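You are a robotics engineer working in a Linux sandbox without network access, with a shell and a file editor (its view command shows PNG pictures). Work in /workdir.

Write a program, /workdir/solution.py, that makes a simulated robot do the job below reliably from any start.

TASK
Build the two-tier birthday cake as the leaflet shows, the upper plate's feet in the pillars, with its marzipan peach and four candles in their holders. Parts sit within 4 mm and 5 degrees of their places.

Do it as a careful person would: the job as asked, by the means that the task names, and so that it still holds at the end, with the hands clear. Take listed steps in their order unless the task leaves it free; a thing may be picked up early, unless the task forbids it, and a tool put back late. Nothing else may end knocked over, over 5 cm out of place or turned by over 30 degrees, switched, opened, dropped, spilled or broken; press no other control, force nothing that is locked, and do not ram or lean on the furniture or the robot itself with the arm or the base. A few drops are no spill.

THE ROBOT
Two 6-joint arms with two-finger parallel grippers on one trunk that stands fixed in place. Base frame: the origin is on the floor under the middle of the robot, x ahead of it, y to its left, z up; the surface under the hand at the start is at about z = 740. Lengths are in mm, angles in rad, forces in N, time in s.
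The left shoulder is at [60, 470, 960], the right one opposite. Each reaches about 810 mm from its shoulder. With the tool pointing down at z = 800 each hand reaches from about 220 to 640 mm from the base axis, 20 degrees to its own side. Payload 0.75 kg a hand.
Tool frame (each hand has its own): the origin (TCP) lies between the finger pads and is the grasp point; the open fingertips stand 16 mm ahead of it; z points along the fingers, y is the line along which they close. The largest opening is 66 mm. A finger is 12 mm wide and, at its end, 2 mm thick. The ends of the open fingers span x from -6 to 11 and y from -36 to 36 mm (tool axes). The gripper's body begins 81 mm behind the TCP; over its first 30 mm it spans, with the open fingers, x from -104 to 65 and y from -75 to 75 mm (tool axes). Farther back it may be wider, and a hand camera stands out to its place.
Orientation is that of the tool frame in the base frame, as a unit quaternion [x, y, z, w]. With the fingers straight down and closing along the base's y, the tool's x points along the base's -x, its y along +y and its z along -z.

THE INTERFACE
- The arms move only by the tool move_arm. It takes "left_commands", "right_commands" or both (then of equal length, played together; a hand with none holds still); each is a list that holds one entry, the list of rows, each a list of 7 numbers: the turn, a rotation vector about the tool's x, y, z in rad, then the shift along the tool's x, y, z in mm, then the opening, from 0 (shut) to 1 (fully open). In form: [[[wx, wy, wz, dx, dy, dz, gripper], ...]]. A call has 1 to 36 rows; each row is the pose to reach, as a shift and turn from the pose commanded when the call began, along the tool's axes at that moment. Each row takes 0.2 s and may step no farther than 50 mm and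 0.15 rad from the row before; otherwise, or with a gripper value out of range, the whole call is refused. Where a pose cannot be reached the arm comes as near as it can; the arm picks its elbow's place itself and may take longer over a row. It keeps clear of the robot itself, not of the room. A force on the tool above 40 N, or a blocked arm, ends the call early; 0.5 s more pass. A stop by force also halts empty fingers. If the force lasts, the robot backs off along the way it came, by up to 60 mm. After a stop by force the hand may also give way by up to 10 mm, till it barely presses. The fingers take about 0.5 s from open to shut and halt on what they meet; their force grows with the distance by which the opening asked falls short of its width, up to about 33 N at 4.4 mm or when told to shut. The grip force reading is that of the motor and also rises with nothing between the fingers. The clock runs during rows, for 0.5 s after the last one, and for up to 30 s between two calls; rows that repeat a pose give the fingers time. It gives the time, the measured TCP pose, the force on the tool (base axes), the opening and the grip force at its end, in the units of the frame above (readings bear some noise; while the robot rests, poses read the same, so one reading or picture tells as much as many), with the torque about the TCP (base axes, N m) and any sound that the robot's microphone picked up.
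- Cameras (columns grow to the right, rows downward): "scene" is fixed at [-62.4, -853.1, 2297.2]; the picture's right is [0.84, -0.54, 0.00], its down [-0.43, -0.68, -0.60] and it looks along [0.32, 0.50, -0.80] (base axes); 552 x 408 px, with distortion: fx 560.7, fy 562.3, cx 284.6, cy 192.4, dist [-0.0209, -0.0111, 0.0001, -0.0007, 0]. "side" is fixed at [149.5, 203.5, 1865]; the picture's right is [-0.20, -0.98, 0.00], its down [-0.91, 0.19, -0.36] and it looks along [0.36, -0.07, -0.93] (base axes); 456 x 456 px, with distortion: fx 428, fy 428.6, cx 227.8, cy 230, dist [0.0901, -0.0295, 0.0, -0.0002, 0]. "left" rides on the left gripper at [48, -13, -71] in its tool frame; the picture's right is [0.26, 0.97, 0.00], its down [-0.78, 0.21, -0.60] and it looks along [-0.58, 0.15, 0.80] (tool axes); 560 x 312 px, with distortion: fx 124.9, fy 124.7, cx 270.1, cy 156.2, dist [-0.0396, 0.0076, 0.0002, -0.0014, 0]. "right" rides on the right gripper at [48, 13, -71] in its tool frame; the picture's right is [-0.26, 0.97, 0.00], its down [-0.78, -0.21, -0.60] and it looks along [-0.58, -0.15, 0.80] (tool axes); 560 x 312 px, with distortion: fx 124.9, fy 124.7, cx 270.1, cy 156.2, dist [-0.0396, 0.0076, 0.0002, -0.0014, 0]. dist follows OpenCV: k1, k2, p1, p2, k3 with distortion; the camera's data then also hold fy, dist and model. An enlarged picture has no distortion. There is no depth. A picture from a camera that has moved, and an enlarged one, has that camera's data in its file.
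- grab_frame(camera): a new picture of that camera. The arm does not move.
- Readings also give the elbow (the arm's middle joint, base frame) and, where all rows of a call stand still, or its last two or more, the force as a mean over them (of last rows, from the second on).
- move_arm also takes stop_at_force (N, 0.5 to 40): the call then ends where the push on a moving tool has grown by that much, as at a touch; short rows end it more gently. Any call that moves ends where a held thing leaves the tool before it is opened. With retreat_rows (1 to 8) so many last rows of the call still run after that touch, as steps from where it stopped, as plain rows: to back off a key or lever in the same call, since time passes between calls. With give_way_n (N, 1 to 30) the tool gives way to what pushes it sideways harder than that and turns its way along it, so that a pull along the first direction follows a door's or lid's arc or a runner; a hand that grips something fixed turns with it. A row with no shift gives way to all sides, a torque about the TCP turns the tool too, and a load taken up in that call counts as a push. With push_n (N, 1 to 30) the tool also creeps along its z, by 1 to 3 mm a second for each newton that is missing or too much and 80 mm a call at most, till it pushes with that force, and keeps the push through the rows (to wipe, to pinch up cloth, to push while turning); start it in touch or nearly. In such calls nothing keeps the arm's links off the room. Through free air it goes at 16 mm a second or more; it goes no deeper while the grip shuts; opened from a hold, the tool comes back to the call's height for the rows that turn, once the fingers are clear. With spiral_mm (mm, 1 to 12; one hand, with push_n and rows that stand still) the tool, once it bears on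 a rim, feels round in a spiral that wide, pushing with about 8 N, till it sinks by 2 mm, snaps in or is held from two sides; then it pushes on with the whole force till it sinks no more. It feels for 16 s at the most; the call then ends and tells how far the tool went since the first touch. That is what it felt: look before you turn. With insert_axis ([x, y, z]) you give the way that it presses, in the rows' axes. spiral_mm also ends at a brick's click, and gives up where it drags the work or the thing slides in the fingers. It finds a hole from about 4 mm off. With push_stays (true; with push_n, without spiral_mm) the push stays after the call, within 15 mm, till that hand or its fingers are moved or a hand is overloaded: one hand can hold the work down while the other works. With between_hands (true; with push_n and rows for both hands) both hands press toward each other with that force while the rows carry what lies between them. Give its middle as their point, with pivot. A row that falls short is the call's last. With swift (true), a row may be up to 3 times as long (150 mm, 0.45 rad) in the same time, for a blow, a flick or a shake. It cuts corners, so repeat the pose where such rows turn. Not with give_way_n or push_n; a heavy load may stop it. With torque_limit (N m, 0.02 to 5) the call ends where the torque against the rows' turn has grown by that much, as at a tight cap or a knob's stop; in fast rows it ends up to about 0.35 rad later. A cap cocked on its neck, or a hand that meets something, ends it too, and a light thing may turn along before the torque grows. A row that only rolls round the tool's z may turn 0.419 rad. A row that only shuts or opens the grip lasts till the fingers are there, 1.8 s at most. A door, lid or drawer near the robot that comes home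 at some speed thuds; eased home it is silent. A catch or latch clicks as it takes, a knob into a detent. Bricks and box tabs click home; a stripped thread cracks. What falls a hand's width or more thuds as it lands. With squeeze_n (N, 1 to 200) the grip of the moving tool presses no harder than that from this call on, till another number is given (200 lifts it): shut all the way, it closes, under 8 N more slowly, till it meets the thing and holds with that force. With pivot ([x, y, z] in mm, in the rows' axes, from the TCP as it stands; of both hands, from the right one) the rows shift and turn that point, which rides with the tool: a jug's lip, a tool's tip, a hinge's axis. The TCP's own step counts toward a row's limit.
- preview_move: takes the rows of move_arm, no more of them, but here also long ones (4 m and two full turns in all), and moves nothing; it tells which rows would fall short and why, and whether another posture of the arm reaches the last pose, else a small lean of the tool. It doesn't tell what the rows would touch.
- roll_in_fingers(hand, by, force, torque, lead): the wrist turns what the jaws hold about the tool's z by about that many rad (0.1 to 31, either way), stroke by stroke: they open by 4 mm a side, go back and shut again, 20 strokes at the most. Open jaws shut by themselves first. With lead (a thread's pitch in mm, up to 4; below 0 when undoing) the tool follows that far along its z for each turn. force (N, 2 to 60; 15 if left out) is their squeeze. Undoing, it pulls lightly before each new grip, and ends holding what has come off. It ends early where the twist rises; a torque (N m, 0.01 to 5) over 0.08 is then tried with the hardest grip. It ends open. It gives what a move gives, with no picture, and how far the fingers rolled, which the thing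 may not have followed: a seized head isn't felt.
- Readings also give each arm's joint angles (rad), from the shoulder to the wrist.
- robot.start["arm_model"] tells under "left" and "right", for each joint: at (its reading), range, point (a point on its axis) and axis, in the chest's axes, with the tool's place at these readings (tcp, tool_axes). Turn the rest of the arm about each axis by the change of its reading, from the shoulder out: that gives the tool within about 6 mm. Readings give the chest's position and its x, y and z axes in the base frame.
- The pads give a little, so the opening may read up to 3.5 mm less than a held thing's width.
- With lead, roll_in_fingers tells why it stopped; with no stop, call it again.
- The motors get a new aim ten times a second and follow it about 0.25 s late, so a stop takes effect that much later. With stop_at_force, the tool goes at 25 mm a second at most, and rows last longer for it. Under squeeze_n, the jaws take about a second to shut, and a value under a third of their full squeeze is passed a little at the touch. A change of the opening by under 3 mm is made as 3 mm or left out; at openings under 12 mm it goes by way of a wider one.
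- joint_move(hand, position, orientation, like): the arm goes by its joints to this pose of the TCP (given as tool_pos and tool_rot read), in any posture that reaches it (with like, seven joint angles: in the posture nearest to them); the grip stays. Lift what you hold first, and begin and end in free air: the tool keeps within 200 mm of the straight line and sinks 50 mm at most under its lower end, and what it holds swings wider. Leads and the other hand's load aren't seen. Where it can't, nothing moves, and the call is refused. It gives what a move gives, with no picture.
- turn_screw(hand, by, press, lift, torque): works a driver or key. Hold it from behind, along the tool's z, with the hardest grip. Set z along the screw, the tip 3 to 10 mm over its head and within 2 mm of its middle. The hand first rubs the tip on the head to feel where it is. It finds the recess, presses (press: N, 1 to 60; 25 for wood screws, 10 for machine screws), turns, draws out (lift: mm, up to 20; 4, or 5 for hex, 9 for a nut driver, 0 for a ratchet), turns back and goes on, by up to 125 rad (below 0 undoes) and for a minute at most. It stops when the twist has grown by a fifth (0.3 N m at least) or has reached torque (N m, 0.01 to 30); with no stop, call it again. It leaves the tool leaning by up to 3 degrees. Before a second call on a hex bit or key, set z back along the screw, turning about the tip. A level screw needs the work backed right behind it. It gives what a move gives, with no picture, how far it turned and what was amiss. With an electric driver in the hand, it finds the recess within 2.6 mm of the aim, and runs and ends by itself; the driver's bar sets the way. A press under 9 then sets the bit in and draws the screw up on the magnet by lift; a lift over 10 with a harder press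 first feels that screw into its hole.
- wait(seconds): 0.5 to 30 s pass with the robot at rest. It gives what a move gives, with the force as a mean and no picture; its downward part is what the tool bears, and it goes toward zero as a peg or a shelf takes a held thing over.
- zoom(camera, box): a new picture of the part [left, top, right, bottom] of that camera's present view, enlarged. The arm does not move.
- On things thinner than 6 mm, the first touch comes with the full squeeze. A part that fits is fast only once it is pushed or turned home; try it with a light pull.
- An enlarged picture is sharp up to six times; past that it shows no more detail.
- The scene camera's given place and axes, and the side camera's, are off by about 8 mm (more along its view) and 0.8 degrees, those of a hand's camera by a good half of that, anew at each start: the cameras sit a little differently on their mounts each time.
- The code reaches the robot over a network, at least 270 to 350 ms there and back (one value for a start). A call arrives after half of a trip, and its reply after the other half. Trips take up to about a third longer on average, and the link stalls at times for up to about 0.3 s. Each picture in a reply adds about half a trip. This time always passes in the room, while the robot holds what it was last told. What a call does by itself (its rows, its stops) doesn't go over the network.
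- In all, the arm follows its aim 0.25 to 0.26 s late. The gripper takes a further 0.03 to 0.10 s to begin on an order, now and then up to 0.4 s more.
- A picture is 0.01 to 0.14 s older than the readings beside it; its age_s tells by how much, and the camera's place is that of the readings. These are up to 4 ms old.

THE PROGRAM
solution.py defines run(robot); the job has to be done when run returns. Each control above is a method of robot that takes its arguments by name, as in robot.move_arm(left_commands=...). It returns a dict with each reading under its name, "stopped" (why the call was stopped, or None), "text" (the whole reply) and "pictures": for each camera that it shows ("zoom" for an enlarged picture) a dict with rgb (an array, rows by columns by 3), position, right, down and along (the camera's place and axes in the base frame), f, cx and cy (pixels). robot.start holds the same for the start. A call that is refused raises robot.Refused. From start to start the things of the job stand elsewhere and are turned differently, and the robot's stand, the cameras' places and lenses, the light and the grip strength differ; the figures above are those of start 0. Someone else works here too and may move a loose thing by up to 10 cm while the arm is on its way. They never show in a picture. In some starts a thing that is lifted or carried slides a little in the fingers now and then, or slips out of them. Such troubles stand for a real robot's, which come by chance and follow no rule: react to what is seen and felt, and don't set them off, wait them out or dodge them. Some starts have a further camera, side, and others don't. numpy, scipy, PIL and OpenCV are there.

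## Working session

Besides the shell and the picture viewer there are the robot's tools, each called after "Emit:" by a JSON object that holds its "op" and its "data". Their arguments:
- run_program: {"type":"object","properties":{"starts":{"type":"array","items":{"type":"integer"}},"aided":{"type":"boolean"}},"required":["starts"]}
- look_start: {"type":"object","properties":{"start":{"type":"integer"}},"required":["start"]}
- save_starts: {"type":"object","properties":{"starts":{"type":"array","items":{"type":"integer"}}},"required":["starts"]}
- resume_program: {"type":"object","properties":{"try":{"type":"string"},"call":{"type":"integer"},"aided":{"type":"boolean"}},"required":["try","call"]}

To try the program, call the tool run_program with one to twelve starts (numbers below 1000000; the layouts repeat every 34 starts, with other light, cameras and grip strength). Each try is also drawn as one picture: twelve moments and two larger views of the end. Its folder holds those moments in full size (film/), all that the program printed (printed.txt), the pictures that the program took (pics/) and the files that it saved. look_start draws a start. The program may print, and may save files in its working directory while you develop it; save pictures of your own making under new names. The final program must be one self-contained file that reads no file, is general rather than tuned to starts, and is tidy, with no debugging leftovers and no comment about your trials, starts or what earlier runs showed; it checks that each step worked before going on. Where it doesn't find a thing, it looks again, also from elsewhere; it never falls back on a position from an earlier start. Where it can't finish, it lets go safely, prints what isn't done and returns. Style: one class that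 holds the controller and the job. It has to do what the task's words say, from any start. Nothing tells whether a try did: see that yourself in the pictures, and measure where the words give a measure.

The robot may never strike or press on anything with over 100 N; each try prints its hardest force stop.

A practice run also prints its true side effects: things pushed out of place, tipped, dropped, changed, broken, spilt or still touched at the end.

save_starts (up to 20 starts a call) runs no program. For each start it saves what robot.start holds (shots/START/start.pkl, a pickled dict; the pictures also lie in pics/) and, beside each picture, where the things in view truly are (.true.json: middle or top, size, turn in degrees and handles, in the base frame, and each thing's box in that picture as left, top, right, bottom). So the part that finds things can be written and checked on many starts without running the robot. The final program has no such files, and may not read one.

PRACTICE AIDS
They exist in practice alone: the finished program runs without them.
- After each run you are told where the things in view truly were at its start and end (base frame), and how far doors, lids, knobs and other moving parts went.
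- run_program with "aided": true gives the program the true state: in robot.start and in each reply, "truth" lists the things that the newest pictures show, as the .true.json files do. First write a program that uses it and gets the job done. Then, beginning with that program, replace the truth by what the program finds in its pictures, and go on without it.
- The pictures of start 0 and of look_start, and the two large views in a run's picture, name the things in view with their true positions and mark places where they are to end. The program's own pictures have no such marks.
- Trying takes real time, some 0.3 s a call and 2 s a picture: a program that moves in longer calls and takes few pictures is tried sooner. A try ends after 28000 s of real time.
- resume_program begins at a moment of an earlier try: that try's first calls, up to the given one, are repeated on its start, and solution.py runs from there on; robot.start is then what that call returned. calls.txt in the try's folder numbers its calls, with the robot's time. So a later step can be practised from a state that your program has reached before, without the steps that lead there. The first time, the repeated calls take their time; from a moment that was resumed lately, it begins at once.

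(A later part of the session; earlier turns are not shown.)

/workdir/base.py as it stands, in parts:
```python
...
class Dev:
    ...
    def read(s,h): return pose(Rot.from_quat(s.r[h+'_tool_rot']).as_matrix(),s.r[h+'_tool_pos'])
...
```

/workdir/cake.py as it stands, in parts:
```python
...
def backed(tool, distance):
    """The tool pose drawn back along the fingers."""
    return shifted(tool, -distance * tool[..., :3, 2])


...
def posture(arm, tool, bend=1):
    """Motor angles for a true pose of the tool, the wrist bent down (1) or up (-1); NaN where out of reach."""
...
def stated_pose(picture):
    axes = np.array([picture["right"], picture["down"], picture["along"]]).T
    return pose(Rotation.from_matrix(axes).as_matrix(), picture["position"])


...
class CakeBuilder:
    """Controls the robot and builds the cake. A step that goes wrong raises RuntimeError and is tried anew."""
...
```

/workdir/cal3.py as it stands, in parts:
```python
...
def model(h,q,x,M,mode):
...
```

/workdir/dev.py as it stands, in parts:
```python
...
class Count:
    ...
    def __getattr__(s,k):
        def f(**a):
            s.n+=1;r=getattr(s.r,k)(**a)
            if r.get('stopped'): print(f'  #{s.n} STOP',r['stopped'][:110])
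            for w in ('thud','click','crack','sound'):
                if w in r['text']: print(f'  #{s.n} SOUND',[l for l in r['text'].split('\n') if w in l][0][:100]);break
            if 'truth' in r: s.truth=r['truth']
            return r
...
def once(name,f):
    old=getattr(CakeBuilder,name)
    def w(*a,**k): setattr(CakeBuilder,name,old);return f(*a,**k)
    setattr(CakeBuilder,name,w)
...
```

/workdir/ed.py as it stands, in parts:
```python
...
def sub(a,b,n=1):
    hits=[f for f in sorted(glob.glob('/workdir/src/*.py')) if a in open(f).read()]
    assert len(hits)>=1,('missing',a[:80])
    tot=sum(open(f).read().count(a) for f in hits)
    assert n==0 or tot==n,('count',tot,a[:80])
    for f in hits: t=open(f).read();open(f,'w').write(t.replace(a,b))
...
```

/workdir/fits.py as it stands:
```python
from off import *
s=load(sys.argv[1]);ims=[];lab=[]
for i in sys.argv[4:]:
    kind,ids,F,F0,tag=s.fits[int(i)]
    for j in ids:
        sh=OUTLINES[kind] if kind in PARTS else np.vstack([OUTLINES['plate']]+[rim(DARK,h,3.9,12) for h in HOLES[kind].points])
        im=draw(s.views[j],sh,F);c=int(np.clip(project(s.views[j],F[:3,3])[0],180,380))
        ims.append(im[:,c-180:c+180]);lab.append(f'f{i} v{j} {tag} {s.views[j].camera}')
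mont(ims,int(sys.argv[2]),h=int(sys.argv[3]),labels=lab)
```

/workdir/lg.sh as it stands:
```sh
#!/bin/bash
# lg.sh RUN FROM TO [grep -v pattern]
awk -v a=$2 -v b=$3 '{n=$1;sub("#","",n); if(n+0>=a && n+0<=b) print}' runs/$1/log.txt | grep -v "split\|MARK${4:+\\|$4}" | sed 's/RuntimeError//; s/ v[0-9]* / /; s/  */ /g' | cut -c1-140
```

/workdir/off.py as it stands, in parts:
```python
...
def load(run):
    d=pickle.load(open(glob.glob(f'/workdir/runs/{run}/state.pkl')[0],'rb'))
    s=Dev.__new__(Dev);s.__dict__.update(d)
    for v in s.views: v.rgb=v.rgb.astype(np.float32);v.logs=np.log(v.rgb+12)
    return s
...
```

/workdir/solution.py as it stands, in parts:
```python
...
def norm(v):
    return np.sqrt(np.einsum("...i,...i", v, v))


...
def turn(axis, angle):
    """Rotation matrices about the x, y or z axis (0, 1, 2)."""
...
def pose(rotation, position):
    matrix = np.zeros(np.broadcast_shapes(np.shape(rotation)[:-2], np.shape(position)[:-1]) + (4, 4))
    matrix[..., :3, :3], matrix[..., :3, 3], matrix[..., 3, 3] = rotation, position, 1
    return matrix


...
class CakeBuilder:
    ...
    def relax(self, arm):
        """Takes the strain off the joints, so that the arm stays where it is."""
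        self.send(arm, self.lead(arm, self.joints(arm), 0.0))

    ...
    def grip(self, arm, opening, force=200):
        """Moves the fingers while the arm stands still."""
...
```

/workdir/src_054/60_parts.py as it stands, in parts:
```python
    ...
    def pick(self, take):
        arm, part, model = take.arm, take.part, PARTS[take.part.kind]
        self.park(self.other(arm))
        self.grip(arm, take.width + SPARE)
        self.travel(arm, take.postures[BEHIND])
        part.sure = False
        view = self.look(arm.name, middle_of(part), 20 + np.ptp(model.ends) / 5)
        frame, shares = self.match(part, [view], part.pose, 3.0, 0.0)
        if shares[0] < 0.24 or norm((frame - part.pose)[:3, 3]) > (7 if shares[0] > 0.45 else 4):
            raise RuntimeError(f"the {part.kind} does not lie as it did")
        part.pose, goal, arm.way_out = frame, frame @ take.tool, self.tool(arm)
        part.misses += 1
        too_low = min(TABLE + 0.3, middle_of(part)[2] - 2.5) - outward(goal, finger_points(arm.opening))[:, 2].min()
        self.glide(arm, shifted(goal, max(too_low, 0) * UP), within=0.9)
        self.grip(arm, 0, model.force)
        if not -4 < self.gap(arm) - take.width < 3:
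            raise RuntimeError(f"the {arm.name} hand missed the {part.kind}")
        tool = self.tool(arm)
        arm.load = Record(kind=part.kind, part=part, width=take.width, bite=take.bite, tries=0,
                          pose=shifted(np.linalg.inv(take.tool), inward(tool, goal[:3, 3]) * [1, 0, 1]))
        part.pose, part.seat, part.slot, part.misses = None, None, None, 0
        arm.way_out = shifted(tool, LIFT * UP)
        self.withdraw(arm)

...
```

```bash
cd /workdir && ./lg.sh 043_start63 850 872; ./lg.sh 043_start63 1028 1046; ./lg.sh 046_start61 822 845; python3 - <<'E'
from cake import *
import json,pickle,glob
np.set_printoptions(precision=2,suppress=True,linewidth=200)
run='054_start122'
zs=[int(l.split()[0]) for l in open(f'runs/{run}/calls.txt') if l.split()[3]=='zoom']
fs=sorted(glob.glob(f'runs/{run}/pics/*_zoom.json'),key=lambda f:int(f.split('/')[-1].split('_')[0]));m=dict(zip(zs,fs))
s=CakeBuilder(Record(start=pickle.load(open('shots/122/start.pkl','rb'))));a=s.arms['right']
for c in (699,816,860,923,1039):
    T=stated_pose(json.load(open(m[c])))@np.linalg.inv(a.mount)
    print(c,T[:3,3],T[:3,2],*[posture(a,backed(T,-40),b) for b in (1,-1)])
print(a.lowest,a.highest)
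E
```

```text
#859 f58 pick holder [378.0, -312.1, 747.5] t89.9@-137 [0.59] d [ 0. -0. -0.2]
 #866 STOP stopped (right hand): the force on the tool passed its limit at 40 N (the readings are from after the stop); t
 #867 STOP stopped (right hand): the force on the tool passed its limit at 40 N (the readings are from after the stop); t
#867 at [ 1. -1.6 2.7] 0.5
#1036 f69 pick holder [456.8, -375.3, 747.0] t89.8@-161 [0.6] d [ 0.2 -0. 0. ]
 #1042 STOP stopped (right hand): the force on the tool passed its limit at 40 N (the readings are from after the stop); t
#1043 at [ 2.6 -2.8 3. ] 0.8
#822 f71 plate [531.3, 47.7, 903.6] t15.9@-48 in tool [ 2.44 25.59 22.27] [ 8.15 -1.29 -3.52 9.87 12.77 -22.87] [0.25]
#834 at [ 1.4 1.3 -1.4] 0.5
#836 f72 plate [521.6, 24.9, 895.1] t17.6@-64 in tool [19.18 15.43 30.24] [ -5.58 -28.22 7.04 15.94 7.2 1.4 ] [0.31]
 #839 STOP stopped (left hand): the force on the tool passed its limit at 40 N (the readings are from after the stop); th
#839 SETBACK ('stopped (left hand): the force on the tool passed its limit at 40 N (the readings are from after the stop); the commanded pos
699 [ 397.18 -260.24  793.28] [-0.41  0.03 -0.91] [0.47 0.7  1.65 0.23 1.17 2.21] [ 0.47  0.7   1.65 -2.91 -1.17 -0.93]
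816 [ 400.35 -322.04  787.51] [ 0.18  0.58 -0.79] [0.17 0.52 2.22 1.47 0.58 0.37] [ 0.17  0.52  2.22 -1.67 -0.58 -2.77]
860 [ 402.74 -319.81  789.7 ] [ 0.28  0.58 -0.77] [0.19 0.51 2.27 1.74 0.55 0.08] [ 0.19  0.51  2.27 -1.41 -0.55 -3.07]
923 [ 592.83 -270.09  789.03] [ 0.34 -0.04 -0.94] [ 0.41  0.89  1.26 -0.26  0.7  -0.32] [ 0.41  0.89  1.26  2.88 -0.7   2.82]
1039 [ 574.65 -178.74  786.96] [ 0.01  0.47 -0.88] [0.4  1.04 0.99 0.55 0.98 2.69] [ 0.4   1.04  0.99 -2.59 -0.98 -0.45]
[-3.05 -1.82  0.03 -3.05 -1.83 -3.05] [3.05 1.22 3.11 3.05 2.2  3.05]
```

```bash
cd /workdir && python3 - <<'E'
from ed import *
t=open('src/60_parts.py').read()
if "within=0.9)\n        self.relax(arm)" not in t:
    sub("within=0.9)\n        self.grip(arm, 0, model.force)","within=0.9)\n        self.relax(arm)\n        self.grip(arm, 0, model.force)")
d=open('dev.py').read()
if 'def moves(' not in d:
    d=d.replace("            if 'truth' in r: s.truth","            for h in ('left','right'):\n                if norm(np.array(r.get(h+'_contact_force',[0.]*3)))>28: print(f'#{s.n} FORCE',h,r[h+'_contact_force'],r[h+'_tool_pos'])\n            if 'truth' in r: s.truth")
    d+='''def moves(s,table):
    k=table.get(int(os.getcwd().split('start')[-1]))
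    def before(name,names,d,a):
        old=getattr(CakeBuilder,name)
        def f(*x):
            c=s.places[names[0]][:3,3];C=pose(turn(2,a),c+np.r_[d,0]-turn(2,a)@c);s.p('MOVED',names)
            for n in names: s.places[n]=C@s.places[n]
            for p in s.parts:
                if p.slot is not None and p.kind+' block' in names: p.pose=C@p.pose
            return old(*x)
        once(name,f)
    if k=='L': before('insert',['large cake'],[-60,-55],0.3)
    if k=='S': before('stack',['small cake','riser'],[-70,50],0.4)
    if k=='P': before('fill',['pillar block'],[-75,30],0.3)
    if k=='l': before('insert',['large cake'],[14,-12],0.1)
'''
    open('dev.py','w').write(d)
E
python3 build.py && diff -r src src_054; python3 mk.py - 12 "moves(s,{129:'L',130:'S',131:'P',132:'l'});s.go()" && python3 -c "import solution" && cat solution.py
```

```text
diff -r src/40_motion.py src_054/40_motion.py
17,18d16
<         """What is known of an arm at first. Its camera may sit farther forward along its line of sight than usual,
<         and the camera's stated places differ from the readings by a small level shift."""
22,23c20
<         miss = camera[:3, 3] - outward(tool, CAMERA * [1, side, 1])
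<         shift = np.clip(miss - camera[:3, 2] * miss[2] / camera[2, 2], -2, 2)
---
>         mount = pose(tool[:3, :3].T @ camera[:3, :3], CAMERA * [1, side, 1])
26c23
<                       mount=np.linalg.inv(tool) @ shifted(camera, -shift), camera_shift=shift,
---
>                       mount=mount, camera_shift=(camera - tool @ mount)[:3, 3],
diff -r src/60_parts.py src_054/60_parts.py
156d155
<         self.relax(arm)
import sys,os,contextlib; sys.path.insert(0,'/workdir')
from dev import *
def run(robot):
    with contextlib.redirect_stdout(open('log.txt','w')):
        s=Dev(robot,None);s.budget=12;moves(s,{129:'L',130:'S',131:'P',132:'l'});s.go()
    print(*[l for l in open('log.txt') if 'SETBACK' in l or 'Error' in l or 'built' in l or 'Not in' in l])
```

Emit:
{"op": "run_program", "data": {"starts": [123,129,130,131,132,133,134,135,136,137,138,139]}}

```text
start 123: the program ran to its end; ended at 1837 s after 1430 calls; force stops 0; side effects: none; picture: runs/059_start123/film.png
truly, at the start (base frame, mm): cake pillar middle [447.0, 313.0, 803.0], turned -80.0 degrees; cake pillar middle [456.0, 263.0, 803.0], turned -80.0 degrees; cake pillar middle [497.0, 321.0, 803.0], turned -80.0 degrees; cake pillar middle [505.0, 272.0, 803.0], turned -80.0 degrees; small cake middle [525.0, 452.0, 804.0], turned -96.0 degrees; candle holder middle [435.0, -56.0, 748.0], turned 99.0 degrees; birthday candle middle [506.0, -110.0, 776.0], turned -91.0 degrees; candle holder middle [367.0, -64.0, 748.0], turned 23.0 degrees; birthday candle middle [505.0, -155.0, 776.0], turned -91.0 degrees; candle holder middle [616.0, -142.0, 748.0], turned 119.0 degrees; birthday candle middle [505.0, -200.0, 776.0], turned -91.0 degrees; candle holder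 middle [577.0, -220.0, 748.0], turned -84.0 degrees; birthday candle middle [504.0, -245.0, 776.0], turned -91.0 degrees; marzipan peach middle [413.0, -139.0, 761.0], turned 176.0 degrees; candle block middle [480.0, -198.0, 753.0], turned -91.0 degrees; large cake middle [529.0, 80.0, 781.0], turned -90.0 degrees
truly, at the end (base frame, mm): cake pillar middle [572.0, 123.0, 815.0], turned -73.0 degrees; cake pillar middle [487.0, 38.0, 815.0], turned -88.0 degrees; cake pillar middle [572.0, 38.0, 815.0], turned -91.0 degrees; cake pillar middle [487.0, 123.0, 815.0], turned -122.0 degrees; small cake middle [530.0, 81.0, 891.0], turned -90.0 degrees; candle holder middle [531.0, 112.0, 917.0], turned 13.0 degrees; birthday candle middle [562.0, 81.0, 952.0], turned -17.0 degrees; candle holder middle [562.0, 81.0, 917.0], turned -29.0 degrees; birthday candle middle [530.0, 50.0, 952.0], turned -61.0 degrees; candle holder middle [500.0, 82.0, 917.0], turned 89.0 degrees; birthday candle middle [531.0, 112.0, 952.0], turned -47.0 degrees; candle holder middle [530.0, 50.0, 917.0], turned -174.0 degrees; birthday candle middle [499.0, 82.0, 952.0], turned -161.0 degrees; marzipan peach middle [530.0, 81.0, 923.0], turned 85.0 degrees; pillar block middle [477.0, 292.0, 760.0], turned -80.0 degrees; wooden riser middle [526.0, 452.0, 763.0], turned -95.0 degrees
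The cake is built.

start 129: the program ran to its end; ended at 3994 s after 2813 calls; force stops 0; side effects: none; picture: runs/059_start129/film.png
truly, at the start (base frame, mm): cake pillar middle [406.0, 277.0, 803.0], turned -109.0 degrees; cake pillar middle [390.0, 230.0, 803.0], turned -109.0 degrees; cake pillar middle [453.0, 261.0, 803.0], turned -109.0 degrees; cake pillar middle [437.0, 213.0, 803.0], turned -109.0 degrees; small cake middle [618.0, 416.0, 804.0], turned -96.0 degrees; candle holder middle [389.0, -102.0, 748.0], turned -60.0 degrees; birthday candle middle [509.0, -163.0, 776.0], turned -90.0 degrees; candle holder middle [560.0, -296.0, 748.0], turned 35.0 degrees; birthday candle middle [509.0, -208.0, 776.0], turned -90.0 degrees; candle holder middle [436.0, -302.0, 763.0], turned -5.0 degrees; birthday candle middle [509.0, -253.0, 776.0], turned -90.0 degrees; candle holder middle [403.0, -268.0, 748.0], turned -8.0 degrees; birthday candle middle [509.0, -298.0, 776.0], turned -90.0 degrees; marzipan peach middle [599.0, -319.0, 749.0], turned 130.0 degrees; pillar block middle [421.0, 245.0, 760.0], turned -109.0 degrees; large cake middle [529.0, 30.0, 781.0], turned -90.0 degrees
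truly, at the end (base frame, mm): cake pillar middle [487.0, -13.0, 815.0], turned 134.0 degrees; cake pillar middle [487.0, 72.0, 815.0], turned 89.0 degrees; cake pillar middle [572.0, 72.0, 815.0], turned 122.0 degrees; cake pillar middle [572.0, -13.0, 815.0], turned -163.0 degrees; small cake middle [530.0, 29.0, 891.0], turned -90.0 degrees; candle holder middle [562.0, 28.0, 917.0], turned -29.0 degrees; birthday candle middle [562.0, 28.0, 952.0], turned -63.0 degrees; candle holder middle [531.0, 59.0, 917.0], turned -67.0 degrees; birthday candle middle [530.0, -3.0, 952.0], turned -103.0 degrees; candle holder middle [500.0, 29.0, 917.0], turned 21.0 degrees; birthday candle middle [531.0, 59.0, 952.0], turned -172.0 degrees; candle holder middle [530.0, -3.0, 917.0], turned 156.0 degrees; birthday candle middle [500.0, 29.0, 952.0], turned -175.0 degrees; marzipan peach middle [531.0, 29.0, 923.0], turned 15.0 degrees; pillar block middle [421.0, 247.0, 760.0], turned -109.0 degrees; candle block middle [483.0, -250.0, 753.0], turned -90.0 degrees
#345 v72 SETBACK RuntimeError('the pillar is not home in its seat') ['fill', 'insert']
 #1379 v286 SETBACK RuntimeError('a pillar is missing') ['fill', 'fetch']
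 #1589 v332 SETBACK RuntimeError('a pillar is missing') ['fill', 'fetch']
 #2114 v403 SETBACK RuntimeError('the holder does not lie as it did') ['fill', 'fetch', 'pick']
 #2459 v460 SETBACK RuntimeError('the candle is not home in its seat') ['fill', 'insert']
 #2560 v479 SETBACK RuntimeError('the candle does not go into its seat') ['fill', 'insert']
 #2639 v493 SETBACK RuntimeError('the candle is not home in its seat') ['fill', 'insert']
 The cake is built.

start 130: the program ran to its end; ended at 1650 s after 1355 calls; force stops 0; side effects: none; picture: runs/059_start130/film.png
truly, at the start (base frame, mm): cake pillar middle [527.0, 266.0, 803.0], turned -95.0 degrees; cake pillar middle [523.0, 217.0, 803.0], turned -95.0 degrees; cake pillar middle [577.0, 262.0, 803.0], turned -95.0 degrees; cake pillar middle [573.0, 213.0, 803.0], turned -95.0 degrees; small cake middle [632.0, 412.0, 804.0], turned -118.0 degrees; candle holder middle [417.0, -126.0, 748.0], turned 0.0 degrees; birthday candle middle [585.0, -202.0, 776.0], turned -100.0 degrees; candle holder middle [601.0, -112.0, 748.0], turned 102.0 degrees; birthday candle middle [577.0, -246.0, 776.0], turned -100.0 degrees; candle holder middle [655.0, -270.0, 748.0], turned -86.0 degrees; birthday candle middle [569.0, -290.0, 776.0], turned -100.0 degrees; candle holder middle [402.0, -235.0, 748.0], turned 111.0 degrees; birthday candle middle [561.0, -334.0, 776.0], turned -100.0 degrees; marzipan peach middle [472.0, -362.0, 761.0], turned 86.0 degrees; candle block middle [545.0, -283.0, 753.0], turned -100.0 degrees; large cake middle [579.0, 30.0, 781.0], turned -90.0 degrees
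truly, at the end (base frame, mm): cake pillar middle [621.0, 72.0, 815.0], turned -59.0 degrees; cake pillar middle [536.0, -12.0, 815.0], turned -74.0 degrees; cake pillar middle [621.0, -12.0, 815.0], turned -81.0 degrees; cake pillar middle [536.0, 72.0, 815.0], turned -106.0 degrees; small cake middle [578.0, 30.0, 891.0], turned -91.0 degrees; candle holder middle [609.0, 29.0, 917.0], turned -37.0 degrees; birthday candle middle [609.0, 29.0, 952.0], turned -41.0 degrees; candle holder middle [547.0, 30.0, 917.0], turned 10.0 degrees; birthday candle middle [578.0, -2.0, 952.0], turned -68.0 degrees; candle holder middle [578.0, 61.0, 917.0], turned 37.0 degrees; birthday candle middle [578.0, 61.0, 952.0], turned -43.0 degrees; candle holder middle [577.0, -2.0, 917.0], turned 151.0 degrees; birthday candle middle [547.0, 31.0, 952.0], turned -58.0 degrees; marzipan peach middle [578.0, 30.0, 923.0], turned 127.0 degrees; candle block middle [543.0, -284.0, 753.0], turned -100.0 degrees; pillar block middle [552.0, 240.0, 760.0], turned -94.0 degrees
The cake is built.

start 131: the program ran to its end; ended at 1622 s after 1296 calls; force stops 0; side effects: none; picture: runs/059_start131/film.png
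truly, at the start (base frame, mm): cake pillar middle [438.0, 316.0, 803.0], turned -108.0 degrees; cake pillar middle [422.0, 268.0, 803.0], turned -108.0 degrees; cake pillar middle [485.0, 300.0, 803.0], turned -108.0 degrees; cake pillar middle [470.0, 253.0, 803.0], turned -108.0 degrees; small cake middle [566.0, 465.0, 804.0], turned -113.0 degrees; candle holder middle [416.0, -358.0, 748.0], turned 127.0 degrees; birthday candle middle [520.0, -157.0, 776.0], turned -89.0 degrees; candle holder middle [465.0, -369.0, 747.0], turned -71.0 degrees; birthday candle middle [520.0, -202.0, 776.0], turned -89.0 degrees; candle holder middle [366.0, 28.0, 748.0], turned 70.0 degrees; birthday candle middle [521.0, -247.0, 776.0], turned -89.0 degrees; candle holder middle [384.0, -303.0, 748.0], turned -47.0 degrees; birthday candle middle [521.0, -292.0, 776.0], turned -89.0 degrees; marzipan peach middle [598.0, -393.0, 749.0], turned 129.0 degrees; candle block middle [496.0, -245.0, 753.0], turned -89.0 degrees; large cake middle [529.0, 80.0, 781.0], turned -90.0 degrees
truly, at the end (base frame, mm): cake pillar middle [571.0, 38.0, 815.0], turned -70.0 degrees; cake pillar middle [571.0, 122.0, 815.0], turned -8.0 degrees; cake pillar middle [487.0, 122.0, 815.0], turned 34.0 degrees; cake pillar middle [487.0, 38.0, 815.0], turned -176.0 degrees; small cake middle [529.0, 80.0, 891.0], turned -90.0 degrees; candle holder middle [530.0, 112.0, 917.0], turned -2.0 degrees; birthday candle middle [560.0, 79.0, 952.0], turned -13.0 degrees; candle holder middle [498.0, 80.0, 917.0], turned 133.0 degrees; birthday candle middle [529.0, 49.0, 952.0], turned -51.0 degrees; candle holder middle [529.0, 49.0, 917.0], turned 135.0 degrees; birthday candle middle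 [530.0, 112.0, 952.0], turned -47.0 degrees; candle holder middle [560.0, 80.0, 917.0], turned 19.0 degrees; birthday candle middle [498.0, 80.0, 952.0], turned -53.0 degrees; marzipan peach middle [529.0, 80.0, 923.0], turned 127.0 degrees; pillar block middle [452.0, 283.0, 760.0], turned -108.0 degrees; candle block middle [493.0, -248.0, 753.0], turned -90.0 degrees
The cake is built.

start 132: the program ran to its end; ended at 1931 s after 1495 calls; force stops 0; side effects: none; picture: runs/059_start132/film.png
truly, at the start (base frame, mm): cake pillar middle [416.0, 248.0, 803.0], turned -69.0 degrees; cake pillar middle [434.0, 201.0, 803.0], turned -69.0 degrees; cake pillar middle [463.0, 266.0, 803.0], turned -69.0 degrees; cake pillar middle [481.0, 219.0, 803.0], turned -69.0 degrees; small cake middle [617.0, 359.0, 804.0], turned -92.0 degrees; candle holder middle [467.0, -424.0, 748.0], turned -29.0 degrees; birthday candle middle [525.0, -153.0, 776.0], turned -89.0 degrees; candle holder middle [501.0, -393.0, 748.0], turned -16.0 degrees; birthday candle middle [526.0, -198.0, 776.0], turned -89.0 degrees; candle holder middle [398.0, -336.0, 748.0], turned -70.0 degrees; birthday candle middle [527.0, -243.0, 776.0], turned -89.0 degrees; candle holder middle [438.0, -329.0, 747.0], turned -87.0 degrees; birthday candle middle [528.0, -288.0, 776.0], turned -89.0 degrees; marzipan peach middle [623.0, -55.0, 749.0], turned 88.0 degrees; pillar block middle [448.0, 234.0, 760.0], turned -69.0 degrees; large cake middle [529.0, 30.0, 781.0], turned -90.0 degrees
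truly, at the end (base frame, mm): cake pillar middle [487.0, 73.0, 815.0], turned -89.0 degrees; cake pillar middle [571.0, -13.0, 815.0], turned -150.0 degrees; cake pillar middle [572.0, 73.0, 815.0], turned -40.0 degrees; cake pillar middle [486.0, -13.0, 815.0], turned 169.0 degrees; small cake middle [529.0, 30.0, 891.0], turned -90.0 degrees; candle holder middle [561.0, 29.0, 917.0], turned -67.0 degrees; birthday candle middle [561.0, 29.0, 952.0], turned -66.0 degrees; candle holder middle [530.0, -1.0, 917.0], turned -172.0 degrees; birthday candle middle [530.0, -2.0, 952.0], turned -70.0 degrees; candle holder middle [498.0, 31.0, 917.0], turned 135.0 degrees; birthday candle middle [527.0, 62.0, 952.0], turned -51.0 degrees; candle holder middle [530.0, 61.0, 917.0], turned -22.0 degrees; birthday candle middle [498.0, 31.0, 952.0], turned -67.0 degrees; marzipan peach middle [529.0, 30.0, 923.0], turned 82.0 degrees; pillar block middle [448.0, 234.0, 760.0], turned -70.0 degrees; candle block middle [501.0, -241.0, 753.0], turned -89.0 degrees
The cake is built.

start 133: the program ran to its end; ended at 1992 s after 1595 calls; force stops 0; side effects: none; picture: runs/059_start133/film.png
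truly, at the start (base frame, mm): cake pillar middle [513.0, 357.0, 803.0], turned -70.0 degrees; cake pillar middle [530.0, 310.0, 803.0], turned -70.0 degrees; cake pillar middle [560.0, 374.0, 803.0], turned -70.0 degrees; cake pillar middle [577.0, 328.0, 803.0], turned -70.0 degrees; small cake middle [581.0, 515.0, 804.0], turned -94.0 degrees; candle holder middle [597.0, -32.0, 748.0], turned -94.0 degrees; birthday candle middle [495.0, -81.0, 776.0], turned -98.0 degrees; candle holder middle [392.0, 125.0, 748.0], turned -17.0 degrees; birthday candle middle [489.0, -126.0, 776.0], turned -98.0 degrees; candle holder middle [562.0, -38.0, 748.0], turned -17.0 degrees; birthday candle middle [483.0, -170.0, 776.0], turned -98.0 degrees; candle holder middle [417.0, -45.0, 748.0], turned -152.0 degrees; birthday candle middle [477.0, -215.0, 776.0], turned -98.0 degrees; marzipan peach middle [661.0, -175.0, 761.0], turned -3.0 degrees; large cake middle [529.0, 130.0, 781.0], turned -90.0 degrees; peach wedge middle [473.0, -655.0, 751.0], turned 0.0 degrees
truly, at the end (base frame, mm): cake pillar middle [571.0, 173.0, 815.0], turned -76.0 degrees; cake pillar middle [487.0, 87.0, 815.0], turned -83.0 degrees; cake pillar middle [572.0, 88.0, 815.0], turned -90.0 degrees; cake pillar middle [487.0, 172.0, 815.0], turned -111.0 degrees; small cake middle [530.0, 129.0, 891.0], turned -90.0 degrees; candle holder middle [499.0, 130.0, 917.0], turned 150.0 degrees; birthday candle middle [560.0, 128.0, 952.0], turned -157.0 degrees; candle holder middle [530.0, 98.0, 917.0], turned 92.0 degrees; birthday candle middle [530.0, 97.0, 952.0], turned -25.0 degrees; candle holder middle [530.0, 160.0, 917.0], turned 29.0 degrees; birthday candle middle [530.0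, 160.0, 952.0], turned -21.0 degrees; candle holder middle [561.0, 129.0, 917.0], turned 14.0 degrees; birthday candle middle [499.0, 130.0, 952.0], turned -149.0 degrees; marzipan peach middle [530.0, 129.0, 923.0], turned -81.0 degrees; pillar block middle [543.0, 342.0, 760.0], turned -69.0 degrees; candle block middle [459.0, -164.0, 753.0], turned -97.0 degrees
#675 v112 SETBACK RuntimeError('the peach sits askew in the hand') ['fill', 'insert', 'line_up']
 #1314 v196 SETBACK RuntimeError('the candle does not lie as it did') ['fill', 'fetch', 'pick']
 The cake is built.

start 134: the program ran to its end; ended at 1793 s after 1365 calls; force stops 0; side effects: none; picture: runs/059_start134/film.png
truly, at the start (base frame, mm): cake pillar middle [450.0, 356.0, 803.0], turned -78.0 degrees; cake pillar middle [461.0, 307.0, 803.0], turned -78.0 degrees; cake pillar middle [499.0, 367.0, 803.0], turned -78.0 degrees; cake pillar middle [510.0, 318.0, 803.0], turned -78.0 degrees; small cake middle [634.0, 491.0, 804.0], turned -86.0 degrees; candle holder middle [367.0, 226.0, 748.0], turned -160.0 degrees; birthday candle middle [487.0, -61.0, 776.0], turned -95.0 degrees; candle holder middle [409.0, -292.0, 748.0], turned 75.0 degrees; birthday candle middle [483.0, -106.0, 776.0], turned -95.0 degrees; candle holder middle [612.0, -117.0, 748.0], turned -105.0 degrees; birthday candle middle [480.0, -151.0, 776.0], turned -95.0 degrees; candle holder middle [548.0, -251.0, 748.0], turned 12.0 degrees; birthday candle middle [476.0, -196.0, 776.0], turned -95.0 degrees; marzipan peach middle [550.0, -118.0, 749.0], turned 104.0 degrees; peach wedge middle [473.0, -655.0, 751.0], turned 0.0 degrees; peach wedge middle [473.0, -710.0, 751.0],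 turned 4.0 degrees
truly, at the end (base frame, mm): cake pillar middle [572.0, 172.0, 815.0], turned -48.0 degrees; cake pillar middle [487.0, 87.0, 815.0], turned -87.0 degrees; cake pillar middle [572.0, 87.0, 815.0], turned -60.0 degrees; cake pillar middle [487.0, 172.0, 815.0], turned -91.0 degrees; small cake middle [530.0, 129.0, 891.0], turned -90.0 degrees; candle holder middle [561.0, 128.0, 917.0], turned -19.0 degrees; birthday candle middle [561.0, 128.0, 952.0], turned -165.0 degrees; candle holder middle [530.0, 159.0, 917.0], turned -17.0 degrees; birthday candle middle [530.0, 97.0, 952.0], turned -60.0 degrees; candle holder middle [498.0, 129.0, 917.0], turned 152.0 degrees; birthday candle middle [530.0, 159.0, 952.0], turned 145.0 degrees; candle holder middle [530.0, 98.0, 917.0], turned 128.0 degrees; birthday candle middle [498.0, 129.0, 952.0], turned -110.0 degrees; marzipan peach middle [530.0, 129.0, 923.0], turned 61.0 degrees; pillar block middle [479.0, 337.0, 760.0], turned -77.0 degrees; candle block middle [455.0, -148.0, 753.0], turned -95.0 degrees
#1279 v198 SETBACK RuntimeError('the candle does not go into its seat') ['fill', 'insert']
 The cake is built.

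start 135: the program ran to its end; ended at 1858 s after 1482 calls; force stops 3, the hardest at 44 N; side effects: none; picture: runs/059_start135/film.png
truly, at the start (base frame, mm): cake pillar middle [564.0, 239.0, 803.0], turned -57.0 degrees; cake pillar middle [591.0, 197.0, 803.0], turned -57.0 degrees; cake pillar middle [606.0, 266.0, 803.0], turned -57.0 degrees; cake pillar middle [633.0, 224.0, 803.0], turned -57.0 degrees; small cake middle [481.0, 415.0, 804.0], turned -110.0 degrees; candle holder middle [435.0, -431.0, 748.0], turned 110.0 degrees; birthday candle middle [524.0, -181.0, 776.0], turned -92.0 degrees; candle holder middle [574.0, -147.0, 748.0], turned -156.0 degrees; birthday candle middle [522.0, -226.0, 776.0], turned -92.0 degrees; candle holder middle [388.0, -282.0, 748.0], turned -76.0 degrees; birthday candle middle [521.0, -271.0, 776.0], turned -92.0 degrees; candle holder middle [596.0, -201.0, 748.0], turned 19.0 degrees; birthday candle middle [519.0, -316.0, 776.0], turned -92.0 degrees; marzipan peach middle [315.0, -213.0, 749.0], turned 0.0 degrees; large cake middle [529.0, 30.0, 781.0], turned -90.0 degrees; pillar block middle [598.0, 232.0, 760.0], turned -57.0 degrees
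truly, at the end (base frame, mm): cake pillar middle [571.0, 72.0, 815.0], turned -50.0 degrees; cake pillar middle [487.0, 73.0, 815.0], turned -104.0 degrees; cake pillar middle [571.0, -12.0, 815.0], turned -87.0 degrees; cake pillar middle [487.0, -12.0, 815.0], turned -86.0 degrees; small cake middle [530.0, 31.0, 891.0], turned 180.0 degrees; candle holder middle [561.0, 31.0, 917.0], turned 174.0 degrees; birthday candle middle [561.0, 31.0, 952.0], turned -66.0 degrees; candle holder middle [499.0, 30.0, 917.0], turned 114.0 degrees; birthday candle middle [530.0, 0.0, 952.0], turned -68.0 degrees; candle holder middle [530.0, 0.0, 917.0], turned -123.0 degrees; birthday candle middle [530.0, 62.0, 952.0], turned -47.0 degrees; candle holder middle [530.0, 62.0, 917.0], turned -47.0 degrees; birthday candle middle [499.0, 30.0, 952.0], turned -174.0 degrees; marzipan peach middle [529.0, 31.0, 923.0], turned -56.0 degrees; wooden riser middle [482.0, 415.0, 763.0], turned -110.0 degrees; candle block middle [494.0, -270.0, 753.0], turned -92.0 degrees
#432 v91 SETBACK RuntimeError('the pillar does not go into its seat') ['fill', 'insert']
 #843 v145 SETBACK RuntimeError('stopped (right hand): the force on the tool passed its limit at 44 N (the readings are from after the stop); the commanded pose is now t ['fill', 'fetch', 'pick', 'glide', 'check_move']
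 #884 v150 SETBACK RuntimeError('stopped (right hand): the force on the tool passed its limit at 40 N (the readings are from after the stop); the commanded pose is now t ['fill', 'fetch', 'pick', 'glide', 'check_move']
 The cake is built.

start 136: the program ran to its end; ended at 1879 s after 1440 calls; force stops 0; side effects: none; picture: runs/059_start136/film.png
truly, at the start (base frame, mm): cake pillar middle [474.0, 350.0, 803.0], turned -91.0 degrees; cake pillar middle [473.0, 300.0, 803.0], turned -91.0 degrees; cake pillar middle [524.0, 349.0, 803.0], turned -91.0 degrees; cake pillar middle [523.0, 299.0, 803.0], turned -91.0 degrees; small cake middle [703.0, 450.0, 804.0], turned -64.0 degrees; candle holder middle [516.0, -359.0, 748.0], turned 93.0 degrees; birthday candle middle [523.0, -86.0, 776.0], turned -85.0 degrees; candle holder middle [598.0, -310.0, 748.0], turned -40.0 degrees; birthday candle middle [527.0, -131.0, 776.0], turned -85.0 degrees; candle holder middle [440.0, -15.0, 748.0], turned 86.0 degrees; birthday candle middle [531.0, -176.0, 776.0], turned -85.0 degrees; candle holder middle [658.0, -225.0, 748.0], turned 80.0 degrees; birthday candle middle [535.0, -220.0, 776.0], turned -85.0 degrees; marzipan peach middle [377.0, -230.0, 749.0], turned 159.0 degrees; candle block middle [506.0, -175.0, 753.0], turned -85.0 degrees; large cake middle [579.0, 80.0, 781.0], turned -90.0 degrees
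truly, at the end (base frame, mm): cake pillar middle [621.0, 122.0, 815.0], turned -53.0 degrees; cake pillar middle [536.0, 122.0, 815.0], turned -72.0 degrees; cake pillar middle [621.0, 38.0, 815.0], turned -53.0 degrees; cake pillar middle [536.0, 38.0, 815.0], turned -77.0 degrees; small cake middle [578.0, 80.0, 891.0], turned -90.0 degrees; candle holder middle [579.0, 49.0, 917.0], turned 148.0 degrees; birthday candle middle [579.0, 49.0, 952.0], turned -74.0 degrees; candle holder middle [609.0, 80.0, 917.0], turned -29.0 degrees; birthday candle middle [610.0, 79.0, 952.0], turned -37.0 degrees; candle holder middle [579.0, 110.0, 917.0], turned -4.0 degrees; birthday candle middle [579.0, 110.0, 952.0], turned -52.0 degrees; candle holder middle [547.0, 80.0, 917.0], turned 20.0 degrees; birthday candle middle [547.0, 80.0, 952.0], turned -2.0 degrees; marzipan peach middle [578.0, 80.0, 923.0], turned -125.0 degrees; pillar block middle [498.0, 325.0, 760.0], turned -90.0 degrees; candle block middle [506.0, -176.0, 753.0], turned -85.0 degrees
#768 v123 SETBACK RuntimeError('the holder does not go into its seat') ['fill', 'insert']
 The cake is built.

start 137: the program ran to its end; ended at 2018 s after 1514 calls; force stops 0; side effects: none; picture: runs/059_start137/film.png
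truly, at the start (base frame, mm): cake pillar middle [415.0, 265.0, 803.0], turned -91.0 degrees; cake pillar middle [415.0, 215.0, 803.0], turned -91.0 degrees; cake pillar middle [465.0, 264.0, 803.0], turned -91.0 degrees; cake pillar middle [465.0, 214.0, 803.0], turned -91.0 degrees; small cake middle [473.0, 388.0, 804.0], turned -83.0 degrees; candle holder middle [556.0, -305.0, 748.0], turned 139.0 degrees; birthday candle middle [509.0, -163.0, 776.0], turned -90.0 degrees; candle holder middle [396.0, -166.0, 748.0], turned 23.0 degrees; birthday candle middle [509.0, -208.0, 776.0], turned -90.0 degrees; candle holder middle [536.0, -131.0, 748.0], turned 68.0 degrees; birthday candle middle [509.0, -253.0, 776.0], turned -90.0 degrees; candle holder middle [550.0, -177.0, 748.0], turned 1.0 degrees; birthday candle middle [509.0, -298.0, 776.0], turned -90.0 degrees; marzipan peach middle [418.0, -196.0, 755.0], turned -115.0 degrees; pillar block middle [440.0, 239.0, 760.0], turned -91.0 degrees; large cake middle [529.0, 30.0, 781.0], turned -90.0 degrees
truly, at the end (base frame, mm): cake pillar middle [486.0, -13.0, 815.0], turned 142.0 degrees; cake pillar middle [571.0, -13.0, 815.0], turned -176.0 degrees; cake pillar middle [486.0, 72.0, 815.0], turned -86.0 degrees; cake pillar middle [571.0, 72.0, 815.0], turned 176.0 degrees; small cake middle [528.0, 29.0, 891.0], turned -180.0 degrees; candle holder middle [529.0, -2.0, 917.0], turned 164.0 degrees; birthday candle middle [560.0, 29.0, 952.0], turned -61.0 degrees; candle holder middle [559.0, 29.0, 917.0], turned -34.0 degrees; birthday candle middle [529.0, -3.0, 952.0], turned -71.0 degrees; candle holder middle [496.0, 29.0, 917.0], turned 68.0 degrees; birthday candle middle [527.0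, 60.0, 952.0], turned -50.0 degrees; candle holder middle [527.0, 60.0, 917.0], turned 58.0 degrees; birthday candle middle [496.0, 29.0, 952.0], turned -180.0 degrees; marzipan peach middle [528.0, 29.0, 923.0], turned 92.0 degrees; wooden riser middle [474.0, 389.0, 763.0], turned -84.0 degrees; pillar block middle [439.0, 241.0, 760.0], turned -91.0 degrees
#972 v148 SETBACK RuntimeError('the holder does not lie as it did') ['fill', 'fetch', 'pick']
 #1306 v206 SETBACK RuntimeError('the candle does not go into its seat') ['fill', 'insert']
 The cake is built.

start 138: the program ran to its end; ended at 1700 s after 1316 calls; force stops 0; side effects: none; picture: runs/059_start138/film.png
truly, at the start (base frame, mm): cake pillar middle [388.0, 261.0, 803.0], turned -101.0 degrees; cake pillar middle [378.0, 212.0, 803.0], turned -101.0 degrees; cake pillar middle [437.0, 252.0, 803.0], turned -101.0 degrees; cake pillar middle [427.0, 203.0, 803.0], turned -101.0 degrees; small cake middle [485.0, 409.0, 804.0], turned -117.0 degrees; candle holder middle [346.0, -391.0, 748.0], turned -38.0 degrees; birthday candle middle [383.0, -165.0, 776.0], turned -77.0 degrees; candle holder middle [584.0, -203.0, 748.0], turned 17.0 degrees; birthday candle middle [394.0, -209.0, 776.0], turned -77.0 degrees; candle holder middle [559.0, -368.0, 748.0], turned 78.0 degrees; birthday candle middle [404.0, -253.0, 776.0], turned -77.0 degrees; candle holder middle [515.0, -431.0, 748.0], turned 157.0 degrees; birthday candle middle [414.0, -297.0, 776.0], turned -77.0 degrees; marzipan peach middle [482.0, -502.0, 749.0], turned 24.0 degrees; pillar block middle [407.0, 232.0, 760.0], turned -101.0 degrees; candle block middle [379.0, -256.0, 753.0], turned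 -77.0 degrees
truly, at the end (base frame, mm): cake pillar middle [571.0, -12.0, 815.0], turned -64.0 degrees; cake pillar middle [486.0, 72.0, 815.0], turned -61.0 degrees; cake pillar middle [571.0, 72.0, 815.0], turned -110.0 degrees; cake pillar middle [487.0, -13.0, 815.0], turned -80.0 degrees; small cake middle [529.0, 29.0, 891.0], turned -90.0 degrees; candle holder middle [560.0, 29.0, 917.0], turned -152.0 degrees; birthday candle middle [497.0, 29.0, 952.0], turned -176.0 degrees; candle holder middle [529.0, 61.0, 917.0], turned -33.0 degrees; birthday candle middle [560.0, 29.0, 952.0], turned -101.0 degrees; candle holder middle [497.0, 29.0, 917.0], turned -19.0 degrees; birthday candle middle [529.0, -2.0, 952.0], turned -108.0 degrees; candle holder middle [529.0, -2.0, 917.0], turned -176.0 degrees; birthday candle middle [529.0, 61.0, 952.0], turned -163.0 degrees; marzipan peach middle [529.0, 29.0, 923.0], turned -85.0 degrees; wooden riser middle [487.0, 407.0, 763.0], turned -116.0 degrees; candle block middle [377.0, -257.0, 753.0], turned -77.0 degrees
#792 v132 SETBACK RuntimeError('the holder does not lie as it did') ['fill', 'fetch', 'pick']
 The cake is built.

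start 139: the program ran to its end; ended at 1570 s after 1253 calls; force stops 0; side effects: none; picture: runs/059_start139/film.png
truly, at the start (base frame, mm): cake pillar middle [460.0, 267.0, 803.0], turned -96.0 degrees; cake pillar middle [455.0, 218.0, 803.0], turned -96.0 degrees; cake pillar middle [510.0, 262.0, 803.0], turned -96.0 degrees; cake pillar middle [504.0, 212.0, 803.0], turned -96.0 degrees; small cake middle [665.0, 276.0, 804.0], turned -70.0 degrees; candle holder middle [546.0, -238.0, 747.0], turned 81.0 degrees; birthday candle middle [509.0, -162.0, 776.0], turned -90.0 degrees; candle holder middle [605.0, -262.0, 748.0], turned -36.0 degrees; birthday candle middle [509.0, -207.0, 776.0], turned -90.0 degrees; candle holder middle [393.0, -233.0, 748.0], turned 175.0 degrees; birthday candle middle [509.0, -252.0, 776.0], turned -90.0 degrees; candle holder middle [418.0, -156.0, 747.0], turned -169.0 degrees; birthday candle middle [509.0, -297.0, 776.0], turned -90.0 degrees; marzipan peach middle [417.0, -236.0, 749.0], turned -163.0 degrees; candle block middle [484.0, -250.0, 753.0], turned -90.0 degrees; large cake middle [529.0, 30.0, 781.0], turned -90.0 degrees
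truly, at the end (base frame, mm): cake pillar middle [571.0, -13.0, 815.0], turned -64.0 degrees; cake pillar middle [571.0, 72.0, 815.0], turned -92.0 degrees; cake pillar middle [486.0, 72.0, 815.0], turned 2.0 degrees; cake pillar middle [486.0, -13.0, 815.0], turned -162.0 degrees; small cake middle [528.0, 29.0, 891.0], turned -90.0 degrees; candle holder middle [498.0, 29.0, 917.0], turned 101.0 degrees; birthday candle middle [560.0, 28.0, 952.0], turned -62.0 degrees; candle holder middle [560.0, 28.0, 917.0], turned -174.0 degrees; birthday candle middle [528.0, -2.0, 952.0], turned -73.0 degrees; candle holder middle [528.0, -2.0, 917.0], turned -177.0 degrees; birthday candle middle [529.0, 60.0, 952.0], turned -50.0 degrees; candle holder middle [529.0, 59.0, 917.0], turned -61.0 degrees; birthday candle middle [498.0, 29.0, 952.0], turned -180.0 degrees; marzipan peach middle [528.0, 29.0, 923.0], turned -176.0 degrees; candle block middle [484.0, -250.0, 753.0], turned -90.0 degrees; pillar block middle [482.0, 241.0, 760.0], turned -96.0 degrees
#984 v171 SETBACK RuntimeError('the candle does not go into its seat') ['fill', 'insert']
 The cake is built.
```

```bash
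cd /workdir && cp cake.py solution.py && cp cake.py final_059.py && rm -rf src_059 && cp -r src src_059; grep "candle\|track" runs/059_start132/log.txt | tail -22 | sed 's/ v[0-9]* / /; s/  */ /g' | cut -c1-130; echo; ./lg.sh 059_start135 828 935 "track\|confirm\|study"; grep -c FORCE runs/059_*/log.txt | tr '\n' ' '
```

```text
#1435 f103 confirm candle [561.1, 24.7, 960.0] t0.0@0 [0.27 0.6 ] d [ 0.3 -0.8 -2.3]
#1435 f106 confirm candle [526.7, 57.9, 960.4] t0.0@0 [0.17 0.64] d [-3.5 1. -1.9]
#1442 f107 study candle [527.7, 59.2, 961.4] t8.3@-142 [0.49 0.52] d [0.9 1.3 1. ]
#1442 f108 study candle [527.6, 59.2, 961.3] t8.2@-137 [0.48 0.49] d [0.2 0.1 0. ]
#1455 track small cake [ 0.27 -0.09 0.12 0.1 ] [0.46 0.49]
#1455 f109 confirm candle [497.9, 26.0, 962.1] t0.0@0 [0.13 0.58] d [-1.2 -0.1 -0.4]
#1455 f110 confirm candle [529.3, -6.0, 962.0] t0.0@0 [0.2 0.7] d [-0.4 -0.8 -0.4]
#1455 f111 confirm candle [561.0, 24.9, 962.3] t0.0@0 [0.31 0.64] d [-0.1 -0.5 -0.1]
#1455 f114 confirm candle [526.6, 58.2, 962.0] t0.0@0 [0.18 0.56] d [-3.8 1.4 -0.5]
#1462 f115 study candle [527.4, 59.1, 961.2] t10.4@-147 [0.63 0.27] d [ 0.8 0.9 -0.8]
#1462 f116 study candle [527.5, 59.1, 961.1] t11.0@-151 [0.59 0.23] d [-0.3 0.1 -0.8]
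#1466 f117 study candle [526.3, 57.5, 960.9] t3.5@-178 [0.55 0.31 0.52] d [-0.4 -0.7 -1. ]
#1466 f118 study candle [526.3, 57.5, 960.9] t3.6@-178 [0.57 0.32 0.53] d [-1.1 0.1 -0.5]
#1476 track small cake [-0.24 -0.34 -0.08 -0.02] [0.46 0.5 ]
#1476 f119 confirm candle [499.0, 27.3, 962.4] t0.0@0 [0.44 0.71] d [0.1 1.5 0. ]
#1476 f120 confirm candle [527.0, 57.1, 959.1] t0.0@0 [0.42 0.65] d [-3.2 0.7 -3.2]
#1483 f121 study candle [526.3, 59.0, 961.4] t5.5@-100 [0.26 0.58] d [-0.7 1.9 2.2]
#1483 f122 study candle [527.7, 56.2, 960.6] t6.4@144 [0.28 0.53] d [-0.1 -0.8 -1. ]
#1487 f123 study candle [526.3, 57.2, 960.7] t0.2@86 [0.29 0.48 0.61] d [-0.7 0.1 1.6]
#1487 f124 study candle [527.7, 57.0, 961.6] t6.8@172 [0.27 0.52 0.52] d [0. 0. 0.]
#1487 f125 confirm candle [530.0, -6.4, 961.6] t0.0@0 [0.53 0.69] d [ 0.5 -0.8 -0.7]
#1487 f126 confirm candle [561.2, 24.4, 960.4] t0.0@0 [0.49 0.63] d [ 0.3 -0.7 -1.9]

#839 f55 pick holder [380.8, -280.3, 751.5] t89.2@-165 [0.61] d [1.2 0.5 0.3]
 #843 STOP stopped (right hand): the force on the tool passed its limit at 44 N (the readings are from after the stop); t
#843 gap 23.1 0.1
#843 SETBACK ('stopped (right hand): the force on the tool passed its limit at 44 N (the readings are from after the stop); the commanded po
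#874 PICK holder right [379.2, -280.6, 750.3] t90.1@-166 worth 4.39 w15.0 slope 49 inpart 25 head 63 camup False
#880 f60 pick holder [380.0, -280.3, 750.5] t90.1@-166 [0.63] d [0.9 0.4 0.2]
 #884 STOP stopped (right hand): the force on the tool passed its limit at 40 N (the readings are from after the stop); t
#884 gap 23.2 0.0
#884 SETBACK ('stopped (right hand): the force on the tool passed its limit at 40 N (the readings are from after the stop); the commanded po
#916 SHOVE holder [379.3, -280.0, 749.4] t90.5@-166
runs/059_start123/log.txt:25 runs/059_start129/log.txt:74 runs/059_start130/log.txt:40 runs/059_start131/log.txt:17 runs/059_start132/log.txt:30 runs/059_start133/log.txt:47 runs/059_start134/log.txt:13 runs/059_start135/log.txt:22 runs/059_start136/log.txt:26 runs/059_start137/log.txt:15 runs/059_start138/log.txt:17 runs/059_start139/log.txt:34 
```

```bash
cd /workdir && grep -n "INSERT candle" runs/059_start132/log.txt | cut -c1-120; awk '/INSERT candle/{n++} n==3' runs/059_start132/log.txt | head -14 | grep -v "split\|FORCE\|MARK"| sed 's/ v[0-9]* / /; s/  */ /g' | cut -c1-130; python3 fits.py 059_start132 5 250 108 124
```

```text
250:#1199 v181 INSERT candle 1 head 12 [560.69  25.58 921.83] [ 0.95  0.84  0.92 -1.09  0.75  1.33]
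264:#1253 v190 INSERT candle 0 head -0 [529.69  -4.87 921.83] [ 1.02  0.79  1.02 -1.17  0.98  1.53]
278:#1306 v199 INSERT candle 2 head 18 [530.2   56.66 921.83] [ 1.    0.82  0.96 -1.1   0.69  1.33]
294:#1374 v210 INSERT candle 3 head -0 [498.99  26.86 921.83] [ 1.09  0.84  0.91 -1.14  1.07  1.5 ]
#1306 INSERT candle 2 head 18 [530.2 56.66 921.83] [ 1. 0.82 0.96 -1.1 0.69 1.33]
#1318 seat slid [0.2 0.8] trims [-0.1 0.4 -0.7] [-0. -0.1 -0. ] [0.42 0.44]
#1323 f87 sight_load candle [531.0, 55.5, 988.6] t0.7@-82 [0.52 0.35] d [-0.6 0.1 -0.3]
#1329 at [0.1 0.3 0.8] 0.4
#1330 at [-0.1 0.6 -0.3] 0.3
#1332 at [-0.3 0.3 0.5] 0.2
#1335 f88 sight_load candle [530.3, 57.7, 964.6] t0.7@-45 [0.55 0.35] d [-0.2 0. -0.7]
#1335 release [530.1, 57.6, 925.1] t0.1@-14
#1342 f89 confirm candle [527.2, 58.0, 957.9] t4.5@177 [0.73 0.75] d [-3.2 0.6 -3.9]
#1355 f90 study candle [527.2, 57.0, 961.0] t3.6@175 [0.64 0.58] d [ 0.1 -1. 3. ]
#1355 f91 study candle [527.3, 57.0, 961.0] t4.0@174 [0.57 0.52] d [ 1.1 -0.2 0.7]
#1355 PICK candle right [526.5, -291.2, 786.0] t0.0@0 worth 4.49 w6.0 slope 25 inpart 25 head -23 camup False
#1364 f92 pick candle [526.4, -291.6, 786.0] t0.0@-0 [0.8] d [-0.2 -0.3 -0. ]
```

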